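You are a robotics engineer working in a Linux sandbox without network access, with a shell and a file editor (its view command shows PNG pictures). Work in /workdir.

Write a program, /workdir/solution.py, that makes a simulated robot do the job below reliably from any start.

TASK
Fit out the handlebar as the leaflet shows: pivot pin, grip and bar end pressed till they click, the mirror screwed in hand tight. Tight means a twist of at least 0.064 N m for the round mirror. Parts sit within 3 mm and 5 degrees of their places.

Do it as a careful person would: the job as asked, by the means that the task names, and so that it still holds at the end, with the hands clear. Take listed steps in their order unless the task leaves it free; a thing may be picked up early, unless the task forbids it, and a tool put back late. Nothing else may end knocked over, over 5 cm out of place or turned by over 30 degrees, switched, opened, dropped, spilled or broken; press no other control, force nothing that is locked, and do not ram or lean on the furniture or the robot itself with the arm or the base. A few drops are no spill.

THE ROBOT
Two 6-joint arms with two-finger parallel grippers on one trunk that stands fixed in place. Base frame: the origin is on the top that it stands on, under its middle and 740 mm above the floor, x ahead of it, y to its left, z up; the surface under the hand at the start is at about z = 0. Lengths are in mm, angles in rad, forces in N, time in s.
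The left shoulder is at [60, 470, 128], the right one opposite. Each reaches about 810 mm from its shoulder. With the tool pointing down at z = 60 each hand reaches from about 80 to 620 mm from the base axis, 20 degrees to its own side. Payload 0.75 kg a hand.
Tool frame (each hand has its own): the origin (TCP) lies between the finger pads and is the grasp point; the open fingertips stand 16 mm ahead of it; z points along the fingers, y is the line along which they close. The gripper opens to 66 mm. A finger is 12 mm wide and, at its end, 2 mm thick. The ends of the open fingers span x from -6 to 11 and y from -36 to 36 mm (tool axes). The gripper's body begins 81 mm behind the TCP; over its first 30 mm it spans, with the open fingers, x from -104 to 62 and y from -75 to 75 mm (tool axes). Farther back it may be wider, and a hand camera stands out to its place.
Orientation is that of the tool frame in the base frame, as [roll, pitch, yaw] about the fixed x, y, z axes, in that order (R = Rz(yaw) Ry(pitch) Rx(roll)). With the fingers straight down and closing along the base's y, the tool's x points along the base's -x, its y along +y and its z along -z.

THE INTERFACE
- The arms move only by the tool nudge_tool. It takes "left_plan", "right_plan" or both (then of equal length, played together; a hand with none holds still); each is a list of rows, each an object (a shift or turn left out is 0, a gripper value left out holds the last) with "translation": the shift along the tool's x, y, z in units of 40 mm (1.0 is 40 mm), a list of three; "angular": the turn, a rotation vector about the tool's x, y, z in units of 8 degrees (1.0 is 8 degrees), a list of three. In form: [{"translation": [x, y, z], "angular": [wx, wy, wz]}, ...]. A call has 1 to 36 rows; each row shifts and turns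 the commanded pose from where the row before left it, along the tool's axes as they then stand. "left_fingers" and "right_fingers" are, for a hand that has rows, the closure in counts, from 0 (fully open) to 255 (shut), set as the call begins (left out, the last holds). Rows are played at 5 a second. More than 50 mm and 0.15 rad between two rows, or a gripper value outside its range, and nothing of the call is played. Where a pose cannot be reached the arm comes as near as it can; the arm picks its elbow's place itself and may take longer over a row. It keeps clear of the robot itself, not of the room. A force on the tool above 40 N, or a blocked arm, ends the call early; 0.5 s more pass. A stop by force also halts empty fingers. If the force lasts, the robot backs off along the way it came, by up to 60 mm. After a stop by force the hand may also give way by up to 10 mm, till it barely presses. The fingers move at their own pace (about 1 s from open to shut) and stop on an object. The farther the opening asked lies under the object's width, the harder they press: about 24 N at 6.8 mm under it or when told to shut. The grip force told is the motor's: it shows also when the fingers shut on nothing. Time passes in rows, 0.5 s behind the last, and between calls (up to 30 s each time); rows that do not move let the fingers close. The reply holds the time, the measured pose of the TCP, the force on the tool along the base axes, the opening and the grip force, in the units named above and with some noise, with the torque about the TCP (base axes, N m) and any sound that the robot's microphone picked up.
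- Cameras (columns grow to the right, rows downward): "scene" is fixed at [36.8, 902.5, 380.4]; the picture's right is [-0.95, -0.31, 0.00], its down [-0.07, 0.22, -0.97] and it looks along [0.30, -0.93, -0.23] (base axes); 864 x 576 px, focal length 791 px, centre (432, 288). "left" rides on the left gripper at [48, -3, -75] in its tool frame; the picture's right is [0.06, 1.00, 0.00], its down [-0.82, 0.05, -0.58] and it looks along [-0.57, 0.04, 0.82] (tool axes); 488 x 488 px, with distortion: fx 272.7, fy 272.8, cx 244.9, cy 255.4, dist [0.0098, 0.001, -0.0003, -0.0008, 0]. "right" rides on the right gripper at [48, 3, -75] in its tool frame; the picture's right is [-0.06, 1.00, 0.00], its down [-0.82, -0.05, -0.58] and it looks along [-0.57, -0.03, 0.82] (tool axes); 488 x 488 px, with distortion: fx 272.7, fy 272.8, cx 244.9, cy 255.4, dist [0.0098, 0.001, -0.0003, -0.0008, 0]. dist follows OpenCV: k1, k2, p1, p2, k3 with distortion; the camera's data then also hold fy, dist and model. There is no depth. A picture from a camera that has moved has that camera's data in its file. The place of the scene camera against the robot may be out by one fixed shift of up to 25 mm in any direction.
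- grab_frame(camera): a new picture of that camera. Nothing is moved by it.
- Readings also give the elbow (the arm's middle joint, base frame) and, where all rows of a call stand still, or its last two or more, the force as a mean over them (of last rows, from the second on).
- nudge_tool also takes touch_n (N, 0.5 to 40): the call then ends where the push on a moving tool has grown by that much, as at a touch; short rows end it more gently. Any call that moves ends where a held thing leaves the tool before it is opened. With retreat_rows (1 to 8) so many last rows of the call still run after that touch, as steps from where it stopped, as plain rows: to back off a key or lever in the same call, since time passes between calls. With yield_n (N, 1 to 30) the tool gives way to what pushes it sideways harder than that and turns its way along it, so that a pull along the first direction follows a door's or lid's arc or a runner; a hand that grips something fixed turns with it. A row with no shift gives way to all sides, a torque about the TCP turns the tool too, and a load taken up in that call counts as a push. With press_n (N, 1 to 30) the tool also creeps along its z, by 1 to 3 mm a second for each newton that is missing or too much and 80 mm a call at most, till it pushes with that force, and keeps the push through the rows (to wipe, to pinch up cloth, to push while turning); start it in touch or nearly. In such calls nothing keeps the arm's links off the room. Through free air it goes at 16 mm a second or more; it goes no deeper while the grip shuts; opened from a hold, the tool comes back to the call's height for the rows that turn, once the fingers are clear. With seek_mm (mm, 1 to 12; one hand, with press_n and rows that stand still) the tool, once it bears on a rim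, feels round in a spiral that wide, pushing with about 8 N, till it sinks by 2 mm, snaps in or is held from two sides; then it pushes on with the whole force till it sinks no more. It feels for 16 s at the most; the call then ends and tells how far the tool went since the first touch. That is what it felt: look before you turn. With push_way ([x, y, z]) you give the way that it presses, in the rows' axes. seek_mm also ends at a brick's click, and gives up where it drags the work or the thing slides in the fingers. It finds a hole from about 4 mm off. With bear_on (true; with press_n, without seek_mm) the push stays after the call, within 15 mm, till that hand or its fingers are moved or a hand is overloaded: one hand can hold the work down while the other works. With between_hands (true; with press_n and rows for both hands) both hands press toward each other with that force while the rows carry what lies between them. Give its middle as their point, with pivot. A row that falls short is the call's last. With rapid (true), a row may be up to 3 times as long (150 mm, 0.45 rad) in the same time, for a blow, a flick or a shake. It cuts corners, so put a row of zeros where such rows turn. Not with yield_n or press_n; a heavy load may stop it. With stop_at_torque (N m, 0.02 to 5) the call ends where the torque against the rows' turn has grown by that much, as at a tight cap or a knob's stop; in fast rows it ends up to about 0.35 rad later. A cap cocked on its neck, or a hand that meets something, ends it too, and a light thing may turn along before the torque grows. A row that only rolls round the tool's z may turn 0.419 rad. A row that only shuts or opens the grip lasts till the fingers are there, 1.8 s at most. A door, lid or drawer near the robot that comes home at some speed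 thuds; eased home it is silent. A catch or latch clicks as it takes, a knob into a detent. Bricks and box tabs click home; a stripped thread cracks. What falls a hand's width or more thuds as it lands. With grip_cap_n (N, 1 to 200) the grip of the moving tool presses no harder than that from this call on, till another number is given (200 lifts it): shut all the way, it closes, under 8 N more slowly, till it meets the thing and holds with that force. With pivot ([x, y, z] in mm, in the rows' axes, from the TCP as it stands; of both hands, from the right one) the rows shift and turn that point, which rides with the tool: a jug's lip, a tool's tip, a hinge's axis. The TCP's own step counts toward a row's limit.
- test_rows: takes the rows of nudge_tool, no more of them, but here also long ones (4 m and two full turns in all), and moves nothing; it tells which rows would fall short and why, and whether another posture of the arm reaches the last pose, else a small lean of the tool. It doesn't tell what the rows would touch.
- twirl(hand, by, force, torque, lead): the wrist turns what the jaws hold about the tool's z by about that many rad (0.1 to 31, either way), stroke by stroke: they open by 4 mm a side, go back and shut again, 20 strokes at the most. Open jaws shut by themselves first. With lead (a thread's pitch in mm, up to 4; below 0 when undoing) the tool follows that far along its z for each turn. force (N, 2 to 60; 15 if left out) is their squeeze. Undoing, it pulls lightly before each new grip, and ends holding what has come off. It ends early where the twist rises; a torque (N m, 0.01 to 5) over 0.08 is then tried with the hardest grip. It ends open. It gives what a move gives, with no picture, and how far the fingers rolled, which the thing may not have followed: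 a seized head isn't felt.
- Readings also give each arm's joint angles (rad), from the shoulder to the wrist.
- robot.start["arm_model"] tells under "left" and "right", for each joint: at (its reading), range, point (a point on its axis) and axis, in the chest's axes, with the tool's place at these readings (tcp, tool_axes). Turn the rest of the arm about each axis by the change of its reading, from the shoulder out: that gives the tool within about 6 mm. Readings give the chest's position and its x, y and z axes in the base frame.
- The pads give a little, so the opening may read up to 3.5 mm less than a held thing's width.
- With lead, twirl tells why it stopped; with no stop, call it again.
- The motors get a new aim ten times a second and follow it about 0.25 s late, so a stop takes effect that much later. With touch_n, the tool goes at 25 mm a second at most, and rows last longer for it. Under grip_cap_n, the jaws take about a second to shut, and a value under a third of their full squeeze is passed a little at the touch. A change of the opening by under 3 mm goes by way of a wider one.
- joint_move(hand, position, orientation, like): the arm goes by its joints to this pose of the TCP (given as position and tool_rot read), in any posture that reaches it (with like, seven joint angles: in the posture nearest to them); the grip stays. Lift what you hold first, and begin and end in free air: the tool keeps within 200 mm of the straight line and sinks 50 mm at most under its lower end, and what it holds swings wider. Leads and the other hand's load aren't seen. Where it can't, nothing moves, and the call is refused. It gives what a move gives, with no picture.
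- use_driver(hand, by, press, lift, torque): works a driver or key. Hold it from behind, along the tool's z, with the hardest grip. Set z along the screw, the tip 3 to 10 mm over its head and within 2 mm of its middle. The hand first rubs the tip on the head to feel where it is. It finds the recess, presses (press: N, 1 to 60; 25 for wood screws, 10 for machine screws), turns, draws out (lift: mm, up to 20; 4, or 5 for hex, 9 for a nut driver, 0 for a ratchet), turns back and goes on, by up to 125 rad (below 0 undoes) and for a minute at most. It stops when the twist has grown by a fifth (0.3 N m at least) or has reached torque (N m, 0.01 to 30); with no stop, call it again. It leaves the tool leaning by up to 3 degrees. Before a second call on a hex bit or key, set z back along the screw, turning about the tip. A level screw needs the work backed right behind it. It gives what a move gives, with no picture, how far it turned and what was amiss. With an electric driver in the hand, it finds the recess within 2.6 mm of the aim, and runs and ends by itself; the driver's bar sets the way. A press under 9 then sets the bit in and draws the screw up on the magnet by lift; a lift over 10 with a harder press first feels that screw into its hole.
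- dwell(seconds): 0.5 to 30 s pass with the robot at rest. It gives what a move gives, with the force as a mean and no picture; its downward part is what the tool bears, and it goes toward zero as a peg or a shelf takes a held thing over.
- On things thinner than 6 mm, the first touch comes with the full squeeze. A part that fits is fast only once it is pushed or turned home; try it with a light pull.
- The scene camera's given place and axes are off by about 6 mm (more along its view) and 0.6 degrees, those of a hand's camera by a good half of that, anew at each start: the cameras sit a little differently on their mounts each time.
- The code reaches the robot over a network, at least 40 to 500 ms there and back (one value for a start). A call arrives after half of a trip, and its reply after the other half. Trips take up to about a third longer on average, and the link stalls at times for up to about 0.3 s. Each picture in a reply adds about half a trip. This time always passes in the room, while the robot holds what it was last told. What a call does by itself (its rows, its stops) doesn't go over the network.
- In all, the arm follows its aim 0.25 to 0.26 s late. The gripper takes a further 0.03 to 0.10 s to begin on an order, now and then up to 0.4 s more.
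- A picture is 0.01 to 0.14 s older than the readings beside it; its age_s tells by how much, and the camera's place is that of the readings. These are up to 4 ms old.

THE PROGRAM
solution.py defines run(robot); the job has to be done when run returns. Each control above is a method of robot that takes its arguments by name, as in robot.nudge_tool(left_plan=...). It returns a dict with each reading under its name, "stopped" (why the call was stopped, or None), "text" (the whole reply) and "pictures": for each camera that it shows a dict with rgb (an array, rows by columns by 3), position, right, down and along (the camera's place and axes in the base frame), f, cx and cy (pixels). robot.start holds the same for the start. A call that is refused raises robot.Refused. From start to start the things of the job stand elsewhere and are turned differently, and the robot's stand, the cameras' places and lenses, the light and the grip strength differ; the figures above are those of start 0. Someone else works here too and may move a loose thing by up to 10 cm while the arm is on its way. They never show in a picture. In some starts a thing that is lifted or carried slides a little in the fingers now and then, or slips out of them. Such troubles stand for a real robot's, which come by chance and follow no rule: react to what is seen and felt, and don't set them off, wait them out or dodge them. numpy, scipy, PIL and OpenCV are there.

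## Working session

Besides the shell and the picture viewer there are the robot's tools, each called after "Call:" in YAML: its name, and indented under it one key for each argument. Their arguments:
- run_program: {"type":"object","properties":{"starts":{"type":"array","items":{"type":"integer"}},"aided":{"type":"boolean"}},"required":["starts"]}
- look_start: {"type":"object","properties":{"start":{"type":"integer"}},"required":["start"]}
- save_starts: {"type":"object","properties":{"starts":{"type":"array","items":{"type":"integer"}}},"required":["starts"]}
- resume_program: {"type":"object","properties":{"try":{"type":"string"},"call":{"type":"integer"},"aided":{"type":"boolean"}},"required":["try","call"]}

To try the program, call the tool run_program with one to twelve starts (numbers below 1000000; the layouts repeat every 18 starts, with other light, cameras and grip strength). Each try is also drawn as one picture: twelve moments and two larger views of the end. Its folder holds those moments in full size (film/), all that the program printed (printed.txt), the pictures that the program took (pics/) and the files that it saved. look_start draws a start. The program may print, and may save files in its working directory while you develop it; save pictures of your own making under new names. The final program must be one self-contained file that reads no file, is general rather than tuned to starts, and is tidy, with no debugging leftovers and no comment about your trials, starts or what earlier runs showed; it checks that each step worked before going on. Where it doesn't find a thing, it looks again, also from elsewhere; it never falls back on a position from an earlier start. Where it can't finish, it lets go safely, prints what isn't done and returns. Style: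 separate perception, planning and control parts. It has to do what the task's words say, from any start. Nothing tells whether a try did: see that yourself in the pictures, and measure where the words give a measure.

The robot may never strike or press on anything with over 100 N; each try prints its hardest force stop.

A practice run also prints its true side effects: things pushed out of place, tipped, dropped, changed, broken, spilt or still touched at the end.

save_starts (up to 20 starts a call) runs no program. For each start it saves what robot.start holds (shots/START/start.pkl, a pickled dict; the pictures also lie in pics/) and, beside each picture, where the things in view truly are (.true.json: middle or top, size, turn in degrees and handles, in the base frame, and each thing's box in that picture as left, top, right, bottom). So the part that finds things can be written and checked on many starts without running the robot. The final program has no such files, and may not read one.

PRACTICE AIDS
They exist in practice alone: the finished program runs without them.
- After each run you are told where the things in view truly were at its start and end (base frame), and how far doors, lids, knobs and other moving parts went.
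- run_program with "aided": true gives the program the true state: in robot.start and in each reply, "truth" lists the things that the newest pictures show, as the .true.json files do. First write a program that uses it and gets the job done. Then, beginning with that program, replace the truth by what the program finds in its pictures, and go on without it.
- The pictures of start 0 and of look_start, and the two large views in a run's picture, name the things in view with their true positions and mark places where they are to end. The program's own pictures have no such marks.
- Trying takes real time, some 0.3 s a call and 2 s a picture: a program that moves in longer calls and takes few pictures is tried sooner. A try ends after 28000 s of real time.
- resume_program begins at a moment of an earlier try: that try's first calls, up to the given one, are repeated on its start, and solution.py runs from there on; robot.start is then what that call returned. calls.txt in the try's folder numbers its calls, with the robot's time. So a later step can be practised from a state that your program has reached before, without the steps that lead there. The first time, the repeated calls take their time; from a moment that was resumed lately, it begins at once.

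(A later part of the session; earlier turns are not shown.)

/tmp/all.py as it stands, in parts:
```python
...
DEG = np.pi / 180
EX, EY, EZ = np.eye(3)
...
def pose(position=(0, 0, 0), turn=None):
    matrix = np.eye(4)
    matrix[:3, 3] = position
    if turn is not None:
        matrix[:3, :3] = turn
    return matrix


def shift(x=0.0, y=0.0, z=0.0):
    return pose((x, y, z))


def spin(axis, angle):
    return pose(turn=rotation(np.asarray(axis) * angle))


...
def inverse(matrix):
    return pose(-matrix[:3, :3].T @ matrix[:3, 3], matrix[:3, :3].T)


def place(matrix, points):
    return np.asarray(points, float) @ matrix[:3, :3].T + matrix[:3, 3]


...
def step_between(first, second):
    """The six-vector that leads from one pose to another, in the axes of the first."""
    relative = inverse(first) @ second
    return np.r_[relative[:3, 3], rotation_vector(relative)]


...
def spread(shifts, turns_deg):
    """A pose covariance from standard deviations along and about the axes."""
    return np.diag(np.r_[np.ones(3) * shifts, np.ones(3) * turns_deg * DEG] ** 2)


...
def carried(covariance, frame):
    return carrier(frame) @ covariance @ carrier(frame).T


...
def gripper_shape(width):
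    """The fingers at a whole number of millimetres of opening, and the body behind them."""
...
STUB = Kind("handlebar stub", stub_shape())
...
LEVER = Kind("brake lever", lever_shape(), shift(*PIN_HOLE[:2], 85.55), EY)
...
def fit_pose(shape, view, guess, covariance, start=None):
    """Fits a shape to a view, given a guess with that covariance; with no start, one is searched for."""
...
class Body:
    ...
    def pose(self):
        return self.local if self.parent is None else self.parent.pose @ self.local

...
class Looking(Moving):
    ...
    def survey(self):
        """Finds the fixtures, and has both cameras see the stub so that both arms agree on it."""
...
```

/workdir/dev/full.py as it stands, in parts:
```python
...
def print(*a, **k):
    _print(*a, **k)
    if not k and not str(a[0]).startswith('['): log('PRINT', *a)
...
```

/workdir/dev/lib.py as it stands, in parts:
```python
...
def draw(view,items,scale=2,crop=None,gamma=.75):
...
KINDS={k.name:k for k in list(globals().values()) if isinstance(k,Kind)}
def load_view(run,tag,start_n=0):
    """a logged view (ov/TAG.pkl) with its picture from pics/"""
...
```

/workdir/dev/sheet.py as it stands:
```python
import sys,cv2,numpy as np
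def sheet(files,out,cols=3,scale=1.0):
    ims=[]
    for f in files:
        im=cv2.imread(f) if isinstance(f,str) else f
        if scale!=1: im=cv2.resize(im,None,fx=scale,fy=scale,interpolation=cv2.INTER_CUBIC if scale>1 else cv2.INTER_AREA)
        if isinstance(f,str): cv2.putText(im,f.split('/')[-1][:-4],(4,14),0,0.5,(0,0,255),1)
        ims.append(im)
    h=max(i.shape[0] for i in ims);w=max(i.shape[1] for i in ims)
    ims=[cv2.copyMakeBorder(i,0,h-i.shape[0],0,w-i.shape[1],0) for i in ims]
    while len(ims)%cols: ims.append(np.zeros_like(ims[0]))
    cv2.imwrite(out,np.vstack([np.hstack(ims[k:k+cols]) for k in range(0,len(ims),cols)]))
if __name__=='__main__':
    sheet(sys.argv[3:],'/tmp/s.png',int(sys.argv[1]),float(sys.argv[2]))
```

```bash
cd /workdir; grep -v "call " runs/022_start10/log.txt | cut -c1-210 | sed -n '1,400p' | awk '/> locate/{p=1} p' | head -120
```

```text
[48 156s] > locate left brake lever
[51 164s]   see 051_l handlebar stub OK sup 0.77 n 102 like 0.84  moved [-1.2  0.2 -0.5] [ 0.1 -0.   0. ]
[51 165s]   see 051_l brake lever OK sup 0.82 n 189 like 0.84  moved [-0.7 -0.2  0.4] [-2.3  0.7 -0.2]
[51 165s] > take left brake lever
[51 165s] > hover left brake lever
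[54 171s]   see 054_l handlebar stub OK sup 0.79 n 260 like 0.63  moved [ 0.7 -0.5 -0. ] [-0.1  0.  -0.1]
[54 172s]   see 054_l brake lever OK sup 0.72 n 135 like 0.63  moved [-0.3  0.4  1. ] [-0.1  0.4 -0.1]
[58 177s]   settle left True 2 from [-1.5 -1.1 -0.8] [-0.  -0.1  0. ] to [-0.3  0.  -0.3] [-0.4  0.1 -0.2] trim [ 0.   0.5  0.7 -1.   0.7  1. ]
[59 179s]   settle left True 0 from [-0.1 -0.4 -0.1] [-0.   0.1  0.1] to [-0.1 -0.4 -0.1] [-0.   0.1  0.1] trim [ 0.   0.5  0.7 -1.   0.7  1. ]
[61 182s] > present left brake lever
[63 195s] > post_observer left brake lever
[68 214s]   see 068_l handlebar stub OK sup 0.80 n 84 like 0.92 S moved [ 0.3  0.4 -0.2] [-0.4  0.1  0.2]
[68 215s]   see 068_r handlebar stub OK sup 0.77 n 335 like 0.64 S moved [2.2 0.5 0.1] [ 0.3 -0.3  0.2]
[68 215s]   see 068_l brake lever OK sup 0.74 n 144 like 0.70 S moved [ 0.1 -1.7 -0.1] [-0.3 -0.7  1.1]
[68 215s]   see 068_r brake lever OK sup 0.61 n 111 like 0.77  moved [-0.5 -0.2 -1.4] [ 3.1 -0.2 -0.2]
[68 216s] watched brake lever d 40.6 aside [ 1.   0.  -1.8] ang [ 3.1 -0.3  1. ] F [-1. -0. -1.] w 8.6
[68 216s] > enter left brake lever
[68 216s] > line_up left brake lever
[72 223s]   see 072_l handlebar stub OK sup 0.99 n 81 like 1.00  moved [-0.1  0.3  0.1] [-0.   0.  -0.1]
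[72 223s]   see 072_r handlebar stub OK sup 0.76 n 323 like 0.61  moved [0.2 0.3 0. ] [ 0.  -0.1 -0. ]
[72 223s]   see 072_l brake lever OK sup 0.72 n 147 like 0.71  moved [-0.  -0.1  0.7] [-0.1  0.3  0. ]
[72 223s]   see 072_r brake lever OK sup 0.60 n 106 like 0.77  moved [ 0.1  0.2 -1.2] [ 0.8 -0.2 -0.1]
[72 223s] watched brake lever d 29.3 aside [-0.2  0.   1.5] ang [0.8 0.2 0.1] F [-4. -1. -1.] w 8.6
[73 226s]   settle left True 0 from [-0.3 -0.7  0.3] [0. 0. 0.] to [-0.3 -0.7  0.3] [0. 0. 0.] trim [ 0.   0.2  0.4 -0.5  0.3  0.5]
[76 230s]   see 076_l handlebar stub OK sup 0.99 n 40 like 1.00  moved [-0.  -0.3 -0. ] [-0. -0. -0.]
[76 230s]   see 076_r handlebar stub OK sup 0.77 n 330 like 0.63  moved [0.1 0.1 0. ] [ 0. -0. -0.]
[76 230s]   see 076_l brake lever OK sup 0.73 n 148 like 0.71  moved [ 0.  -0.2  0.6] [0.  0.3 0.1]
[76 231s]   see 076_r brake lever OK sup 0.60 n 103 like 0.70  moved [-0.3  0.1 -0.3] [ 0.2 -0.1 -0. ]
[76 231s] watched brake lever d 23.6 aside [-0.1  0.  -0.5] ang [ 0.2  0.2 -0. ] F [7. 4. 2.] w 8.6
[77 233s] adv to 15.9 f 2 brake lever d 19.3 aside [-0.7  0.   0.1] ang [ 0.3  0.2 -0.7] F [18. 10.  1.] w 8.6
[77 233s] wiggle brake lever
[78 239s] wiggled brake lever d 12.3 aside [ 2.4  0.  -0.7] ang [-0.5  0.  -0.5] F [-6. -3. -4.] w 8.6
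[79 242s] adv to 14.9 f 2 brake lever d 12.2 aside [0.9 0.  0.3] ang [-0.5  0.3 -0.5] F [16.  6.  0.] w 8.6
[82 246s]   see 082_l handlebar stub OK sup 0.99 n 53 like 0.61  moved [ 0.  0. -0.] [-0. -0.  0.]
[82 246s]   see 082_r handlebar stub OK sup 0.74 n 329 like 0.58  moved [0.1 0.1 0.1] [ 0. -0. -0.]
[82 246s]   see 082_l grip board NO sup 0.83 n 30 like 0.82  moved [0. 0. 0.] [0. 0. 0.]
[82 246s]   see 082_l brake lever OK sup 0.67 n 149 like 0.70  moved [ 0.5 -1.   0.2] [ 0.2 -0.   0.5]
[82 247s]   see 082_r brake lever NO sup 0.41 n 80 like 0.31  moved [0. 0. 0.] [0. 0. 0.]
[82 247s] watched brake lever d 11.2 aside [1.4 0.  0.8] ang [-0.3  0.2 -0.1] F [14.  6.  1.] w 8.6
[82 247s] > drive left brake lever
[83 250s] adv to 4.2 f 2 brake lever d 2.1 aside [ 1.2  0.  -0.4] ang [-0.3  0.1 -0.4] F [17.  7.  0.] w 8.6
[84 252s] adv to -0.5 f 2 brake lever d -3.7 aside [ 1.4  0.  -0.6] ang [-0.4  0.3 -0.3] F [16.  7.  1.] w 8.6
[84 252s] > let_go left brake lever
[86 254s] > draw_back left 45.0
[91 261s]   see 091_l handlebar stub OK sup 0.80 n 195 like 0.71  moved [-0.7  0.2  0.2] [ 0.1  0.1 -0. ]
[91 261s]   see 091_r handlebar stub OK sup 0.76 n 366 like 0.60  moved [-0.   0.1  0. ] [ 0. -0. -0.]
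[91 262s]   see 091_l brake lever NO sup 0.35 n 133 like 0.11 S moved [0. 0. 0.] [0. 0. 0.]
[91 262s]   see 091_r brake lever NO sup 0.41 n 72 like 0.18  moved [0. 0. 0.] [0. 0. 0.]
[91 262s] PRINT fit the brake lever: the brake lever is not home
[91 262s] > recover
[92 264s] > locate left brake lever
[95 271s]   see 095_l handlebar stub OK sup 0.88 n 343 like 0.85  moved [-0.5 -0.3  0.3] [0.  0.1 0. ]
[95 271s]   see 095_l brake lever NO sup 0.46 n 150 like 0.27 S moved [0. 0. 0.] [0. 0. 0.]
[98 280s]   see 098_l handlebar stub OK sup 0.82 n 419 like 0.76  moved [-0.5 -0.   0.2] [0.  0.1 0.1]
[98 280s]   see 098_l brake lever NO sup 0.21 n 129 like 0.07 S moved [0. 0. 0.] [0. 0. 0.]
[98 280s] > find brake lever
[98 280s] > park right
[100 289s] > overview left
[103 295s]   see 103_l grip board NO sup 0.97 n 10 like 0.00  moved [0. 0. 0.] [0. 0. 0.]
[103 295s]   see 103_l handlebar stub OK sup 0.89 n 457 like 0.88  moved [ 0.2 -0.2 -0. ] [0. 0. 0.]
[103 299s]   sightings 103_l brake lever [(np.float64(0.62), array([324., -29.]), 0), (np.float64(0.29), array([358., -50.]), 0), (np.float64(0.2), array([314., -16.]), 1)]
[103 299s] > confirm brake lever
[106 309s]   see 106_r handlebar stub OK sup 0.82 n 234 like 0.65 S moved [-0.7 -1.   1.4] [-0.2  0.1  0.1]
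[106 311s]   sightings 106_r brake lever [(np.float64(0.83), array([325., -29.]), 0), (np.float64(0.28), array([309.,  -5.]), 1), (np.float64(0.26), array([334.,   1.]), 1)]
[106 311s]   see 106_r brake lever OK sup 0.84 n 172 like 0.96  moved [ 1.5 -4.9  9.2] [15.4 11.3  3.2]
[109 324s]   see 109_l handlebar stub OK sup 0.79 n 633 like 0.63  moved [ 0.6 -1.4  0.7] [-0.3 -0.1  0. ]
[109 324s]   see 109_l brake lever OK sup 0.80 n 197 like 0.71  moved [-0.2 -0.4 -1.7] [-1.  -2.2 -0.1]
[109 324s] > take left brake lever
[109 324s] > hover left brake lever
[109 324s] PRINT fit the brake lever: no way to take the brake lever
[109 324s] > recover
[110 327s] > locate left brake lever
[113 333s]   see 113_l handlebar stub OK sup 0.77 n 590 like 0.60  moved [-0.1 -0.2 -0.3] [-0.1  0.   0. ]
[113 333s]   see 113_l grip board NO sup 0.88 n 39 like 0.48  moved [0. 0. 0.] [0. 0. 0.]
[113 334s]   see 113_l brake lever OK sup 0.79 n 140 like 0.78  moved [ 0.2 -0.8 -0.6] [-0.   0.3 -0.8]
[113 334s] > take left brake lever
[113 334s] > hover left brake lever
[113 334s] PRINT fit the brake lever: no way to take the brake lever
[113 334s] > recover
[114 336s] > locate left brake lever
[117 342s]   see 117_l handlebar stub OK sup 0.77 n 591 like 0.63  moved [ 0.  -0.1  0.2] [-0.1 -0.   0. ]
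[117 342s]   see 117_l grip board NO sup 0.86 n 38 like 0.51  moved [0. 0. 0.] [0. 0. 0.]
[117 343s]   see 117_l brake lever OK sup 0.82 n 144 like 0.80  moved [0.1 0.4 0.3] [-0.2 -0.1 -0.1]
[117 343s] > take left brake lever
[117 343s] > hover left brake lever
[117 343s] PRINT fit the brake lever: no way to take the brake lever
[117 343s] > recover
[118 345s] > locate left brake lever
[121 351s]   see 121_l handlebar stub OK sup 0.75 n 588 like 0.58  moved [-0.2 -0.  -0. ] [-0.  0. -0.]
[121 351s]   see 121_l grip board NO sup 0.85 n 38 like 0.46  moved [0. 0. 0.] [0. 0. 0.]
[121 352s]   see 121_l brake lever OK sup 0.83 n 145 like 0.79  moved [-0.1  0.6  0.2] [-0.3  0.  -0.1]
[121 352s] > take left brake lever
[121 352s] > hover left brake lever
[121 352s] PRINT fit the brake lever: no way to take the brake lever
[121 352s] > recover
[122 354s] > locate left brake lever
[125 360s]   see 125_l handlebar stub OK sup 0.78 n 592 like 0.59  moved [ 0.  -0.1  0.1] [-0.  0.  0.]
[125 360s]   see 125_l grip board NO sup 0.84 n 38 like 0.49  moved [0. 0. 0.] [0. 0. 0.]
[125 361s]   see 125_l brake lever OK sup 0.79 n 144 like 0.78  moved [ 0.  -0.1  0.2] [ 0.2  0.3 -0.1]
[125 361s] > take left brake lever
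[125 361s] > hover left brake lever
[125 361s] PRINT fit the brake lever: no way to take the brake lever
[125 361s] STEP fit the brake lever False sim 315 s cpu 93 s
[125 361s]   TRUE brake lever [ 9.  56.2 15. ] yaw 26.0 tilt 17 stub [266.0, -18.0, 57.0] -91.0
[125 361s] checkpoint 3
[125 361s] > park left
[127 369s] > park right
[128 372s] STEP clear the hands True sim 331 s cpu 94 s
[128 372s] checkpoint 4
[128 372s] PRINT Not done: fit the brake lever; fit the pivot pin; fit the thrust ring; fit the throttle tube; fit the hand grip; fit the bar end; fit the mirror
```

```bash
cd /workdir; cut -c1-210 runs/022_start0/log.txt | awk '/> locate/{p=1} p' | head -50
```

```text
[64 195s] > locate left brake lever
[65 202s]    call nudge_tool L [163.1, 186.5, 86.0] [0.9, -2.3, 0.4] 65.6 R [276.1, -116.3, 131.6] [0.5, -0.1, -1.1] 66.0 t 165.3
[66 203s]    call dwell L [163.0, 186.5, 86.0] [1.1, -0.9, -0.3] 65.6 R [276.1, -116.4, 131.6] [0.6, 1.0, -0.8] 66.0 t 166.5
[67 204s]   see 067_l handlebar stub OK sup 0.79 n 338 like 0.76  moved [-0.5  0.1 -0. ] [-0.1 -0.1  0.1]
[67 205s]   see 067_l brake lever OK sup 0.81 n 192 like 0.66  moved [-0.5 -0.  -0.6] [ 0.5 -0.9 -0. ]
[67 205s] > take left brake lever
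[67 205s] > hover left brake lever
[68 208s]    call nudge_tool L [165.4, 151.5, 60.3] [-0.4, -0.7, -1.3] 65.6 R [276.1, -116.4, 131.8] [-0.2, 0.4, 0.1] 66.0 t 170.5
[69 209s]    call dwell L [165.5, 151.3, 60.4] [-0.2, 0.1, -0.3] 65.6 R [276.1, -116.4, 131.8] [1.0, 1.3, -0.3] 66.0 t 171.6
[70 210s]   see 070_l handlebar stub OK sup 0.79 n 225 like 0.82  moved [ 0.4 -0.2 -0.5] [-0.1 -0.  -0. ]
[70 210s]   see 070_l grip board NO sup 0.97 n 37 like 0.41  moved [0. 0. 0.] [0. 0. 0.]
[70 210s]   see 070_l brake lever OK sup 0.80 n 197 like 0.70  moved [-0.4 -0.1 -0.4] [-0.4 -1.  -0.4]
[71 212s]    call nudge_tool L [165.7, 151.0, 60.5] [0.7, -1.4, 0.5] 26.8 R [276.1, -116.4, 131.9] [0.5, -0.3, -1.2] 66.0 t 173.9
[72 213s]    call nudge_tool L [166.0, 149.8, 30.8] [-0.6, -0.6, -2.0] 26.8 R [276.0, -116.4, 132.0] [0.1, 1.0, 0.1] 66.0 t 175.8
[73 215s]    call nudge_tool L [165.9, 150.6, 30.7] [-0.1, 1.2, -0.9] 26.8 R [276.0, -116.5, 132.0] [0.8, -0.2, -1.2] 66.0 t 177.1
[73 215s]   settle left True 1 from [-0.8 -0.1 -1.2] [ 0.3 -0.2  0.1] to [-0.1  0.2 -1.1] [0.1 0.2 0.1] trim [ 0.   0.4  0.   0.1 -1.  -0.5]
[74 216s]    call nudge_tool L [166.7, 148.4, 24.3] [-2.0, 2.1, 15.5] 26.8 R [276.0, -116.5, 132.1] [0.4, 0.9, -0.7] 66.0 t 179.0
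[75 218s]    call nudge_tool L [167.0, 148.0, 24.2] [-1.7, 5.2, 9.5] 26.8 R [276.0, -116.5, 132.1] [0.0, 1.0, 0.1] 66.0 t 180.3
[76 219s]    call nudge_tool L [167.1, 147.9, 24.2] [-2.5, 7.2, 12.6] 26.8 R [276.0, -116.3, 132.3] [0.2, 0.0, -0.4] 66.0 t 181.6
[77 221s]    call nudge_tool L [167.2, 147.9, 24.2] [-2.7, 5.3, 11.6] 26.4 R [276.0, -116.3, 132.3] [0.5, 0.0, -0.5] 66.0 t 182.8
[77 221s]   settle left False 3 from [-2.6 -0.1 -8.7] [ 0.4 -0.7 -0.3] to [-3.2  0.1 -8.6] [ 0.4 -0.5 -0.1] trim [ 0.   3.4  0.  -0.4 -1.   0.1]
[78 222s]    call nudge_tool L [168.8, 147.2, 25.5] [-1.7, 5.5, 9.9] 0.0 R [276.0, -116.3, 132.3] [0.5, 0.0, -0.3] 66.0 t 184.1
[79 224s]    call nudge_tool L [168.6, 147.1, 25.6] [-0.4, -0.9, 1.1] 26.0 R [276.0, -116.3, 132.4] [0.0, 0.7, 0.5] 66.0 t 186.4
[80 226s]    call nudge_tool L [167.3, 149.7, 60.2] [1.0, -1.4, -0.8] 26.0 R [276.0, -116.3, 132.5] [0.9, -0.1, 0.2] 66.0 t 188.3
[80 226s] PRINT fit the brake lever: the fingers missed the brake lever
[80 226s] > recover
[81 227s]    call dwell L [167.3, 149.6, 60.3] [0.1, -2.1, -0.2] 26.0 R [276.0, -116.3, 132.5] [-0.1, 0.4, -1.0] 66.0 t 190.4
[82 228s]    call nudge_tool L [167.0, 150.3, 60.5] [0.8, -1.1, -0.8] 36.0 R [276.0, -116.3, 132.5] [-0.2, -0.3, -0.4] 66.0 t 191.5
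[82 228s] > draw_back left 25
[83 229s]    call nudge_tool L [167.5, 149.4, 84.7] [-1.0, 0.1, -0.5] 36.0 R [276.0, -116.3, 132.6] [1.1, 0.5, 0.5] 66.0 t 193.4
[84 230s]    call nudge_tool L [167.6, 149.2, 84.9] [-1.3, 0.5, -1.1] 66.0 R [276.0, -116.3, 132.6] [0.4, -0.3, 0.0] 66.0 t 194.6
[84 230s] > locate left brake lever
[85 234s]    call nudge_tool L [153.9, 180.6, 85.3] [0.1, -1.2, 0.7] 66.0 R [276.0, -116.3, 132.7] [0.7, 0.4, -0.6] 66.0 t 197.8
[86 235s]    call dwell L [153.9, 180.7, 85.3] [0.8, -1.3, 0.5] 66.0 R [276.0, -116.3, 132.7] [0.1, -0.3, -0.1] 66.0 t 199.0
[87 236s]   see 087_l handlebar stub OK sup 0.82 n 369 like 0.83  moved [-0.1  0.  -0.2] [-0. -0.  0.]
[87 237s]   see 087_l brake lever OK sup 0.79 n 186 like 0.68 S moved [-4.3 -2.1 -2.6] [-1.4 -1.2  0. ]
[87 237s] > take left brake lever
[87 237s] > hover left brake lever
[87 237s] PRINT fit the brake lever: no way to take the brake lever
[87 237s] > recover
[88 239s]    call dwell L [153.8, 180.9, 85.2] [0.2, -2.4, -0.3] 66.0 R [276.0, -116.3, 132.8] [-0.3, 0.7, -0.4] 66.0 t 202.3
[88 239s] > locate left brake lever
[89 243s]    call nudge_tool L [158.0, 181.0, 83.3] [-1.2, 3.4, -2.4] 66.0 R [276.0, -116.3, 132.8] [-0.1, 0.3, -0.2] 66.0 t 205.2
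[90 243s]    call dwell L [158.0, 180.7, 83.5] [-0.1, 2.3, -1.3] 66.0 R [276.0, -116.3, 132.8] [0.3, 0.7, 0.9] 66.0 t 206.4
[91 245s]   see 091_l handlebar stub OK sup 0.81 n 370 like 0.81  moved [-0.  -0.  -0.3] [-0.1 -0.   0. ]
[91 245s]   see 091_l brake lever OK sup 0.81 n 180 like 0.70  moved [ 0.7 -0.1  0.5] [ 0.  -0.5  0.1]
[91 245s] > take left brake lever
[91 245s] > hover left brake lever
[91 246s] PRINT fit the brake lever: no way to take the brake lever
[91 246s] > recover
```

```bash
cd /workdir; python dev/sheet.py 3 0.66 runs/022_start10/ov/{076_l,076_r,082_l,082_r,091_l,091_r}.jpg; cp /tmp/s.png /tmp/s1.png; python dev/sheet.py 2 0.8 runs/022_start0/ov/{067_l,070_l}.jpg
```

```text
(no output)
```

View /tmp/s1.png

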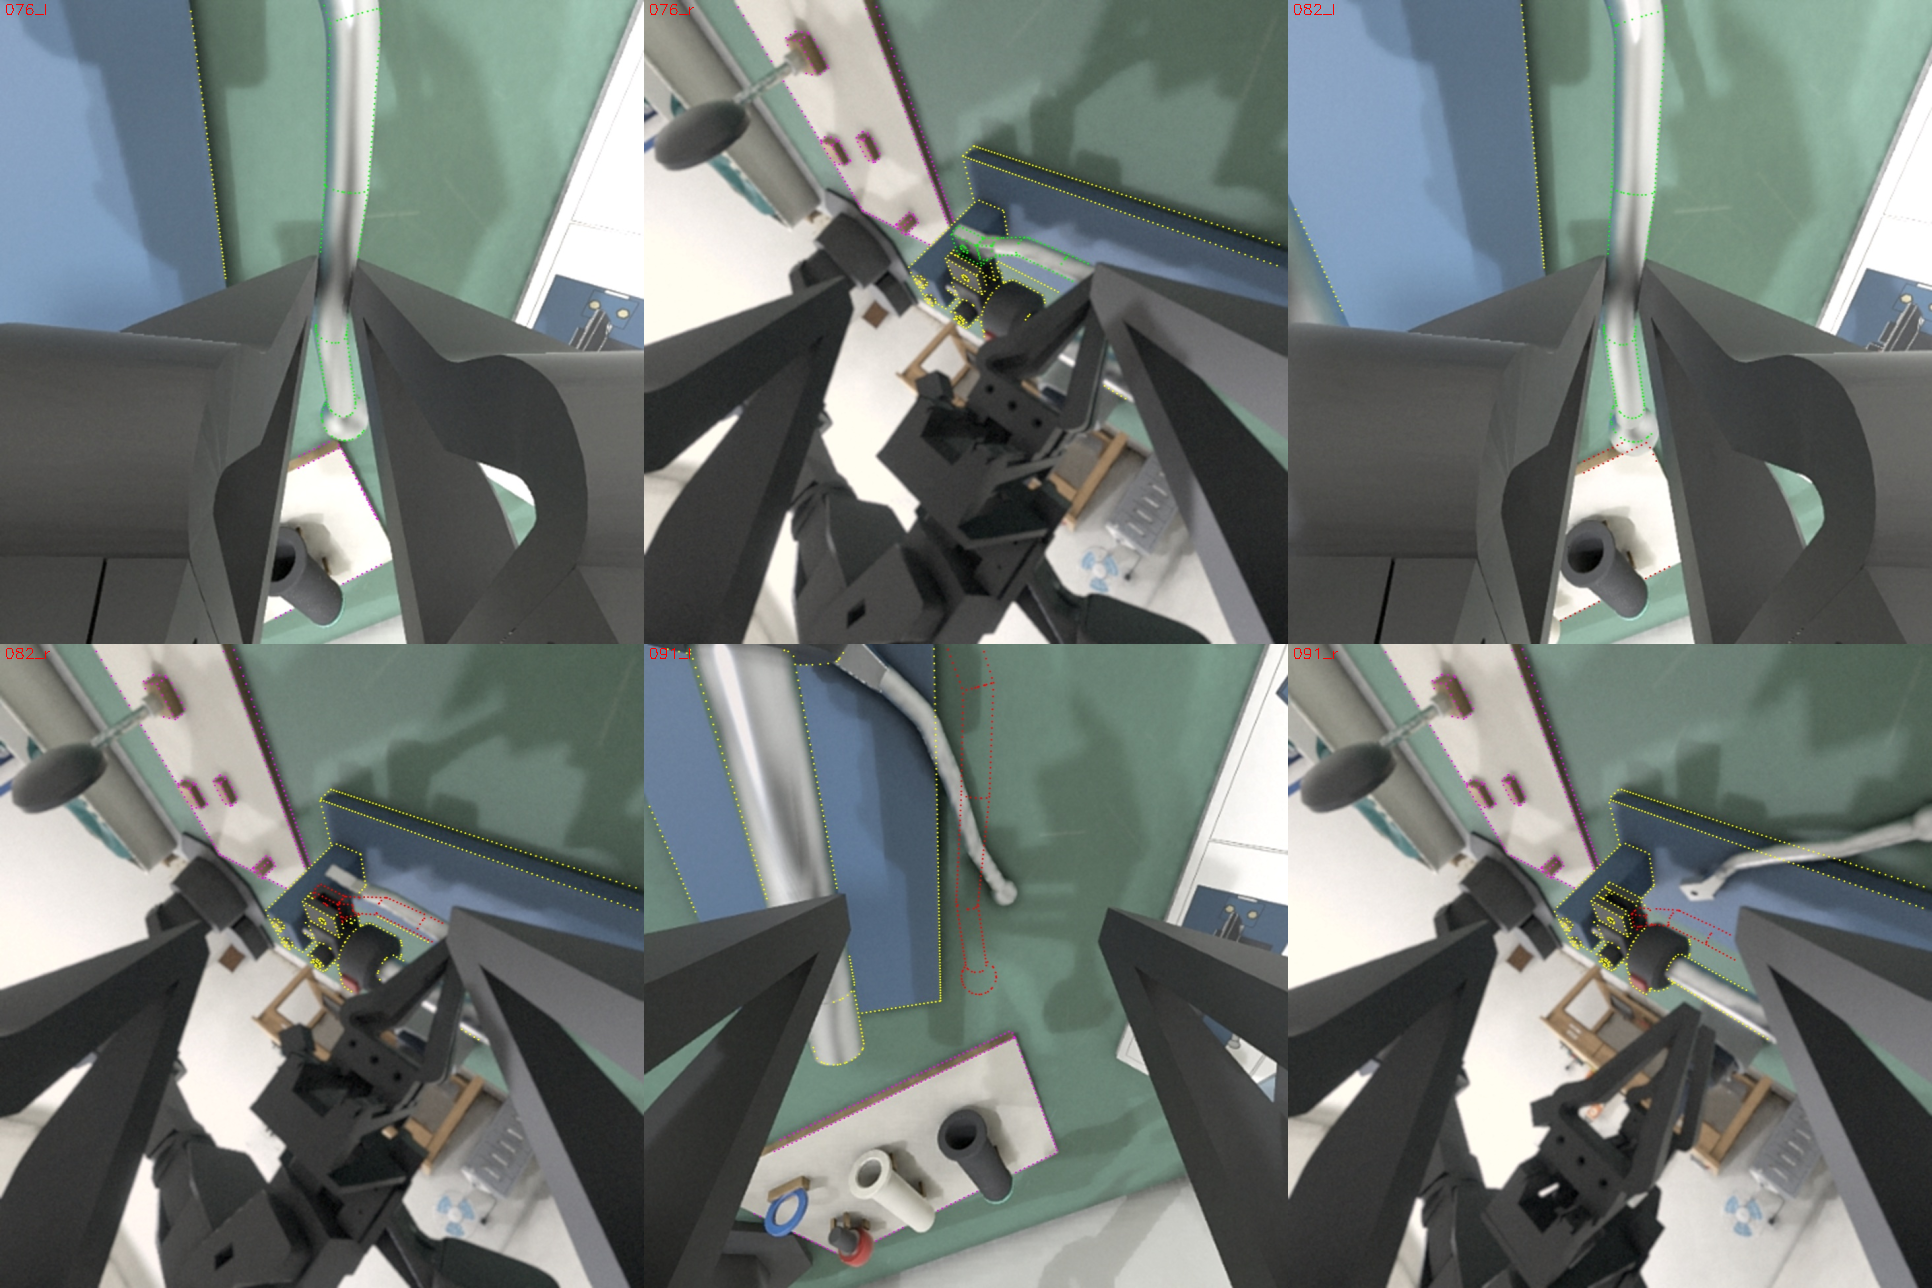

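View /tmp/s.png

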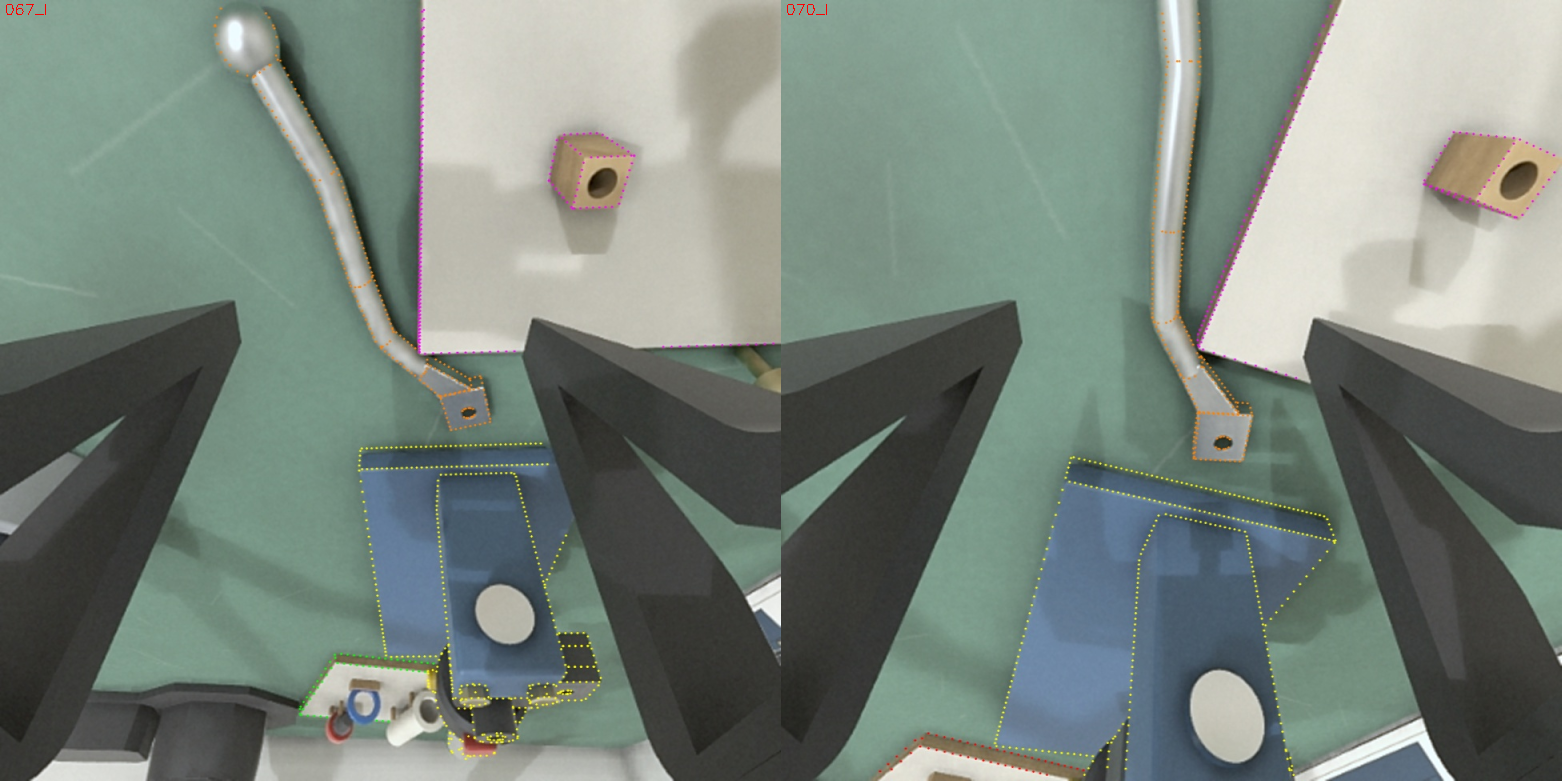

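```bash
cd /workdir; cat > dev/zoom.py <<'E'
"""zoom.py RUN KIND px x,y,z(stub frame) TAG... : raw and overlaid crops"""
import sys; exec(open('/workdir/dev/lib.py').read())
run,kind,px,pt=sys.argv[1],KINDS[sys.argv[2]],int(sys.argv[3]),np.array(eval(sys.argv[4]),float); ims=[]
for tag in sys.argv[5:]:
    v=load_view(run,tag); S=v.bodies[STUB.name]; c=place(S,pt); sc=max(1,round(480/px))
    print(tag,'eye in stub frame',place(inverse(S),v.camera[:3,3]).round(),'range',np.linalg.norm(v.camera[:3,3]-c).round())
    items=[(STUB.shape,S)]+([(kind.shape,v.bodies[kind.name])] if kind.name in v.bodies else [])
    a=draw(v,[(STUB.shape[:1],shift(0,0,-5000))],sc,(px,c)); b=draw(v,items,sc,(px,c)); ims.append(np.vstack([a,b]))
cv2.imwrite('/tmp/s.png',np.hstack(ims))
E
OMP_NUM_THREADS=1 python dev/zoom.py 022_start10 "brake lever" 80 -72,50,85 068_r 072_r 076_r 082_r; python - <<'E'
import json,glob
for s in range(18):
    T={}
    for f in glob.glob(f'/workdir/shots/{s}/pics/*.true.json'): T.update({t['name']:t for t in json.load(open(f))['things']})
    g=lambda n:(T[n]['centre'],T[n]['yaw'],T[n].get('tilt')) if n in T else None
    print(s,g('handlebar stub'),g('brake lever'),g('pivot pin'),g('lever board'))
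E
```

```text
068_r eye in stub frame [ 73. 236. 190.] range 258.0
072_r eye in stub frame [ 73. 236. 191.] range 259.0
076_r eye in stub frame [ 73. 236. 191.] range 259.0
082_r eye in stub frame [ 73. 236. 192.] range 259.0
0 ([308.0, -34.0, 57.0], 89.0, 0) ([171.0, 174.0, 6.0], 118.0, 1) ([323.0, 168.0, 17.0], 3.0, 0) ([300.0, 283.0, 17.0], -77.0, 0)
1 ([270.0, -20.0, 57.0], 126.0, 0) ([154.0, 292.0, 12.0], 21.0, 25) ([300.0, 403.0, 26.0], 30.0, 0) ([257.0, 305.0, 17.0], -84.0, 0)
2 ([389.0, -33.0, 57.0], -172.0, 0) ([231.0, 328.0, 12.0], 179.0, 12) None ([376.0, 326.0, 17.0], -93.0, 0)
3 ([291.0, -20.0, 57.0], -164.0, 0) ([160.0, 159.0, 6.0], -169.0, 1) None ([329.0, 330.0, 17.0], -84.0, 0)
4 ([275.0, -51.0, 57.0], -146.0, 0) ([301.0, 270.0, 22.0], -55.0, 21) ([183.0, 99.0, 17.0], -53.0, 0) ([323.0, 285.0, 17.0], -101.0, 0)
5 ([378.0, 99.0, 57.0], -8.0, 0) ([348.0, 365.0, 24.0], 101.0, 14) ([526.0, 302.0, 17.0], 145.0, 0) ([378.0, 312.0, 17.0], -90.0, 0)
6 ([301.0, -11.0, 57.0], 66.0, 0) ([200.0, 259.0, 11.0], -128.0, 8) ([308.0, 314.0, 26.0], 49.0, 0) ([365.0, 318.0, 17.0], -88.0, 0)
7 ([341.0, 74.0, 57.0], 12.0, 0) ([254.0, 338.0, 15.0], -98.0, 1) ([506.0, 211.0, 17.0], -77.0, 0) ([370.0, 320.0, 17.0], -98.0, 0)
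8 ([321.0, -41.0, 57.0], 45.0, 0) ([156.0, 257.0, 6.0], -65.0, 1) ([296.0, 122.0, 17.0], 130.0, 0) ([349.0, 290.0, 17.0], -89.0, 0)
9 ([424.0, -39.0, 57.0], 96.0, 0) ([254.0, 391.0, 14.0], -34.0, 6) None ([339.0, 332.0, 17.0], -100.0, 0)
10 ([328.0, -48.0, 57.0], -90.0, 0) ([141.0, 172.0, 6.0], -70.0, 1) ([453.0, 64.0, 17.0], 176.0, 0) ([301.0, 294.0, 17.0], -89.0, 0)
11 ([199.0, -15.0, 57.0], -75.0, 0) ([339.0, 272.0, 15.0], -161.0, 1) ([237.0, 235.0, 17.0], -148.0, 0) ([367.0, 338.0, 17.0], -79.0, 0)
12 ([350.0, -8.0, 57.0], 95.0, 0) ([255.0, 261.0, 15.0], -24.0, 1) None ([301.0, 298.0, 17.0], -92.0, 0)
13 ([297.0, -26.0, 57.0], -136.0, 0) ([198.0, 349.0, 14.0], 67.0, 3) ([355.0, 140.0, 17.0], -8.0, 0) ([289.0, 299.0, 17.0], -81.0, 0)
14 ([273.0, -34.0, 57.0], -140.0, 0) ([190.0, 301.0, 14.0], 133.0, 3) ([452.0, 204.0, 26.0], 78.0, 0) ([317.0, 279.0, 17.0], -88.0, 0)
15 ([359.0, -52.0, 57.0], -32.0, 0) ([392.0, 400.0, 15.0], -91.0, 5) ([263.0, 365.0, 26.0], 121.0, 0) ([362.0, 339.0, 17.0], -111.0, 0)
16 ([234.0, -5.0, 57.0], 165.0, 0) ([300.0, 422.0, 15.0], 167.0, 1) ([365.0, 231.0, 26.0], 126.0, 0) ([288.0, 325.0, 17.0], -100.0, 0)
17 ([233.0, -33.0, 57.0], -53.0, 0) ([413.0, 140.0, 11.0], -86.0, 2) None ([329.0, 305.0, 17.0], -89.0, 0)
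```

View /tmp/s.png

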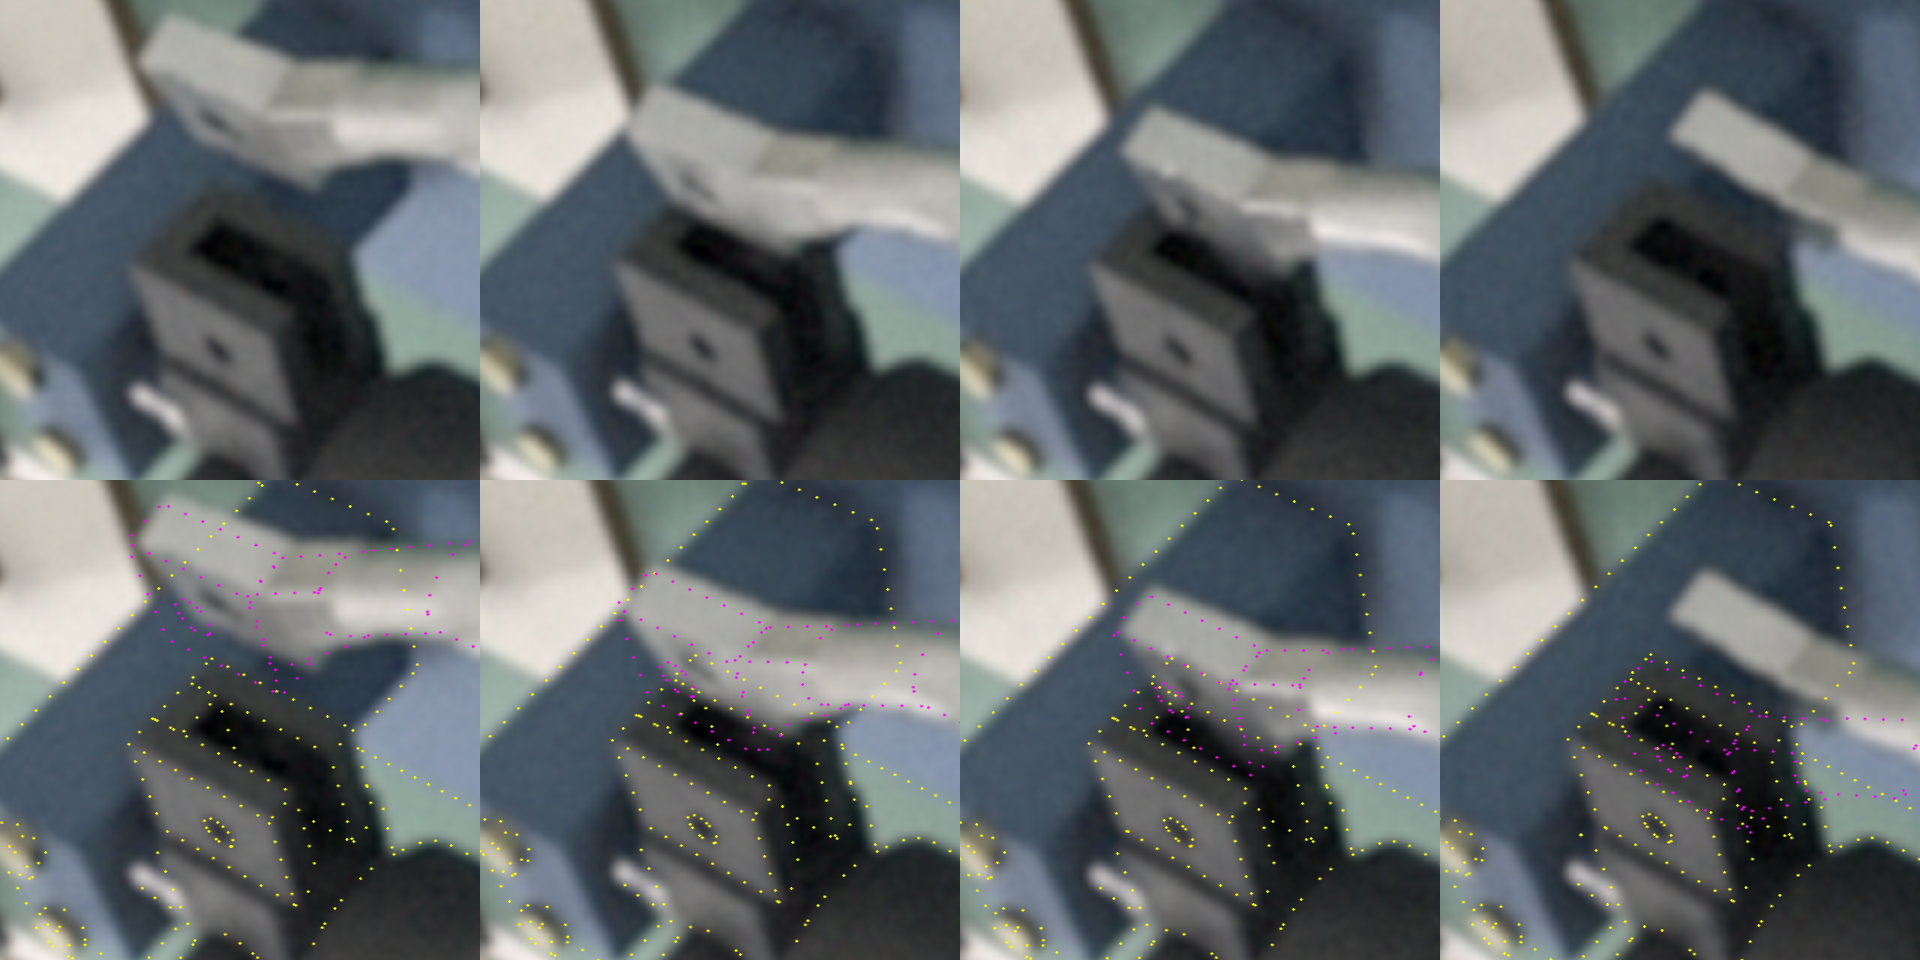

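```bash
cd /workdir; cat > /tmp/t.py <<'E'
exec(open('/workdir/dev/lib.py').read())
for tag in ('054_l','068_l','068_r','072_r','076_r','082_r'):
    v=load_view('022_start10',tag); L=v.bodies[LEVER.name]; T=v.arms['left'][0]; S=v.bodies[STUB.name]
    rel=inverse(L)@T; print(tag,'tool in lever',rel[:3,3].round(1),'y axis',rel[:3,1].round(2),'z axis',rel[:3,2].round(2))
    v.covers=[(gripper_shape(9 if tag>'06' else 66),T),(STUB.shape,S)]+v.covers
    P=shift(62,25.1,0)
    for roll in (0,10,20,30):
        g=L@P@spin(EX,roll*DEG)@inverse(P)
        f=fit_pose(LEVER.shape,v,g,carried(spread([1,1,1],[4,3,1]),inverse(P)),g); d=step_between(L@P,f.pose@P)
        print('   start roll',roll,'sup %.2f'%f.support,d[:3].round(1),(d[3:]/DEG).round(1),'head',(place(inverse(S@LEVER.seat)@f.pose,(2.5,-9,0))).round(1))
E
OMP_NUM_THREADS=1 python /tmp/t.py; grep -n "lever" dev/x[2-4].py | head -20
```

```text
054_l tool in lever [100.8   4.2  53. ] y axis [0.   0.94 0.35] z axis [ 0.01  0.35 -0.94]
   start roll 0 sup 0.72 [-0.  -0.1  0.2] [-0.8  0.2  0.1] head [-173.1 -212.1  -72.3]
   start roll 10 sup 0.69 [0.  0.5 0.2] [ 9.3  0.8 -0.2] head [-172.8 -212.4  -77.7]
   start roll 20 sup 0.73 [0.7 1.  0.2] [19.4  1.7 -0.3] head [-172.3 -211.7  -83. ]
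   start roll 30 sup 0.74 [ 0.5  0.9 -0. ] [25.6  1.9 -0.3] head [-172.4 -211.6  -86.6]
068_l tool in lever [102.   20.1  10.5] y axis [0.02 0.94 0.34] z axis [-0.01  0.34 -0.94]
   start roll 0 sup 0.69 [ 0.2  0.  -0.1] [-0.8 -0.1  0. ] head [ 4.  31.5  0.3]
   start roll 10 sup 0.70 [-0.2 -0.   0.3] [5.3 0.4 0. ] head [ 3.7 31.6 -2.4]
   start roll 20 sup 0.70 [-0.8 -0.3  0.8] [13.4  0.7  0.1] head [ 3.1 32.  -6.4]
   start roll 30 sup 0.68 [-0.6 -0.5  1.6] [30.7  2.4  0.2] head [  3.   34.9 -13.5]
068_r tool in lever [102.1  20.6  11. ] y axis [0.02 0.95 0.3 ] z axis [-0.01  0.3  -0.95]
   start roll 0 sup 0.61 [-0.3 -0.2  0.4] [ 3.1 -0.2  0.4] head [ 3.4 31.2 -3.5]
   start roll 10 sup 0.76 [-0.1 -0.6  0.3] [11.3  0.5  0.2] head [ 3.5 31.6 -7.8]
   start roll 20 sup 0.67 [-0.3 -0.8  0.8] [17.5  1.1  0.4] head [  3.3  32.2 -10.2]
   start roll 30 sup 0.51 [-0.5 -0.1  0.4] [35.3 -0.6 -0.5] head [  2.8  39.4 -21.1]
072_r tool in lever [102.1  20.7  11.1] y axis [0.02 0.96 0.29] z axis [-0.01  0.29 -0.96]
   start roll 0 sup 0.68 [ 0.2 -0.1  0.1] [8.1 0.6 0.3] head [ 2.6 20.3 -2.6]
   start roll 10 sup 0.75 [ 0.2 -0.1  0.1] [10.5  1.   0. ] head [ 2.4 20.7 -3.5]
   start roll 20 sup 0.68 [-0.1 -0.1  0.4] [16.8  2.2  0.3] head [ 2.2 21.1 -5.8]
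   start roll 30 sup 0.53 [ 0.  -0.1  0. ] [35.   0.3 -0.5] head [  1.9  27.  -17.5]
076_r tool in lever [102.1  20.8  11. ] y axis [0.02 0.96 0.28] z axis [-0.01  0.28 -0.96]
   start roll 0 sup 0.60 [-0.4  0.1  0.2] [2.4 0.3 0. ] head [ 2.  14.7 -1.4]
   start roll 10 sup 0.76 [ 0.2 -0.2  0.1] [12.   1.3  0.5] head [ 2.8 14.5 -6.2]
   start roll 20 sup 0.70 [-0.6 -0.3  0.4] [22.9  2.9  0.9] head [  2.   15.6 -10.5]
   start roll 30 sup 0.51 [-0.5  0.1  0.3] [38.5  0.4  0. ] head [  1.7  22.1 -21. ]
082_r tool in lever [101.7  21.   10.7] y axis [0.03 0.96 0.28] z axis [-0.01  0.28 -0.96]
   start roll 0 sup 0.55 [ 0.3  1.1 -1.5] [-4.2  0.2 -0. ] head [4.1 3.4 2. ]
   start roll 10 sup 0.44 [ 0.1  1.1 -1.4] [6.4 2.8 0.2] head [ 4.   3.2 -1.5]
   start roll 20 sup 0.50 [-1.1  0.6  0.7] [21.9  0.8 -0.5] head [  2.3   5.5 -10.3]
   start roll 30 sup 0.53 [ 0.8  0.  -0.1] [31.1 -0.4 -0.3] head [  4.4   7.5 -17.2]
dev/x2.py:16:    checkpoint(job, 'lever')
dev/x3.py:2:    robot = _Robot(robot); job = restore(robot, '012_start10', 'lever'); w = job.world
```

```bash
cd /workdir
grep -h "truly, at the end" -r runs/021*/ 2>/dev/null | head -2; ls runs/022_start3; python - <<'E'
import pickle,glob
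for s in range(9):
    f=glob.glob(f'/workdir/runs/021*_start{s}/survey.pkl')
    st,data,T=pickle.load(open(f[0],'rb'))
    print(s,[(k,T[k]['centre']) for k in T if 'pin' in k or 'leaflet' in k])
E
```

```text
calls.txt
ck_1.pkl
ck_2.pkl
ck_3.pkl
film
film.png
joints.pkl
log.txt
ov
pics
printed.txt
solution.py
0 [('pivot pin', [323.0, 168.0, 17.0]), ('handlebar leaflet', [589.0, -6.0, 133.0])]
1 [('pivot pin', [300.0, 403.0, 26.0]), ('handlebar leaflet', [556.0, 44.0, 133.0])]
2 [('pivot pin', [267.0, 144.0, 17.0]), ('handlebar leaflet', [668.0, 3.0, 133.0])]
3 [('handlebar leaflet', [598.0, 33.0, 133.0]), ('pivot pin', [193.0, 236.0, 17.0])]
4 [('pivot pin', [183.0, 99.0, 17.0]), ('handlebar leaflet', [619.0, 18.0, 133.0])]
5 [('pivot pin', [526.0, 302.0, 17.0]), ('handlebar leaflet', [675.0, 43.0, 133.0])]
6 [('pivot pin', [308.0, 314.0, 26.0]), ('handlebar leaflet', [667.0, 0.0, 133.0])]
7 [('pivot pin', [506.0, 211.0, 17.0]), ('handlebar leaflet', [655.0, 19.0, 133.0])]
8 [('pivot pin', [296.0, 122.0, 17.0]), ('handlebar leaflet', [657.0, -45.0, 133.0])]
```

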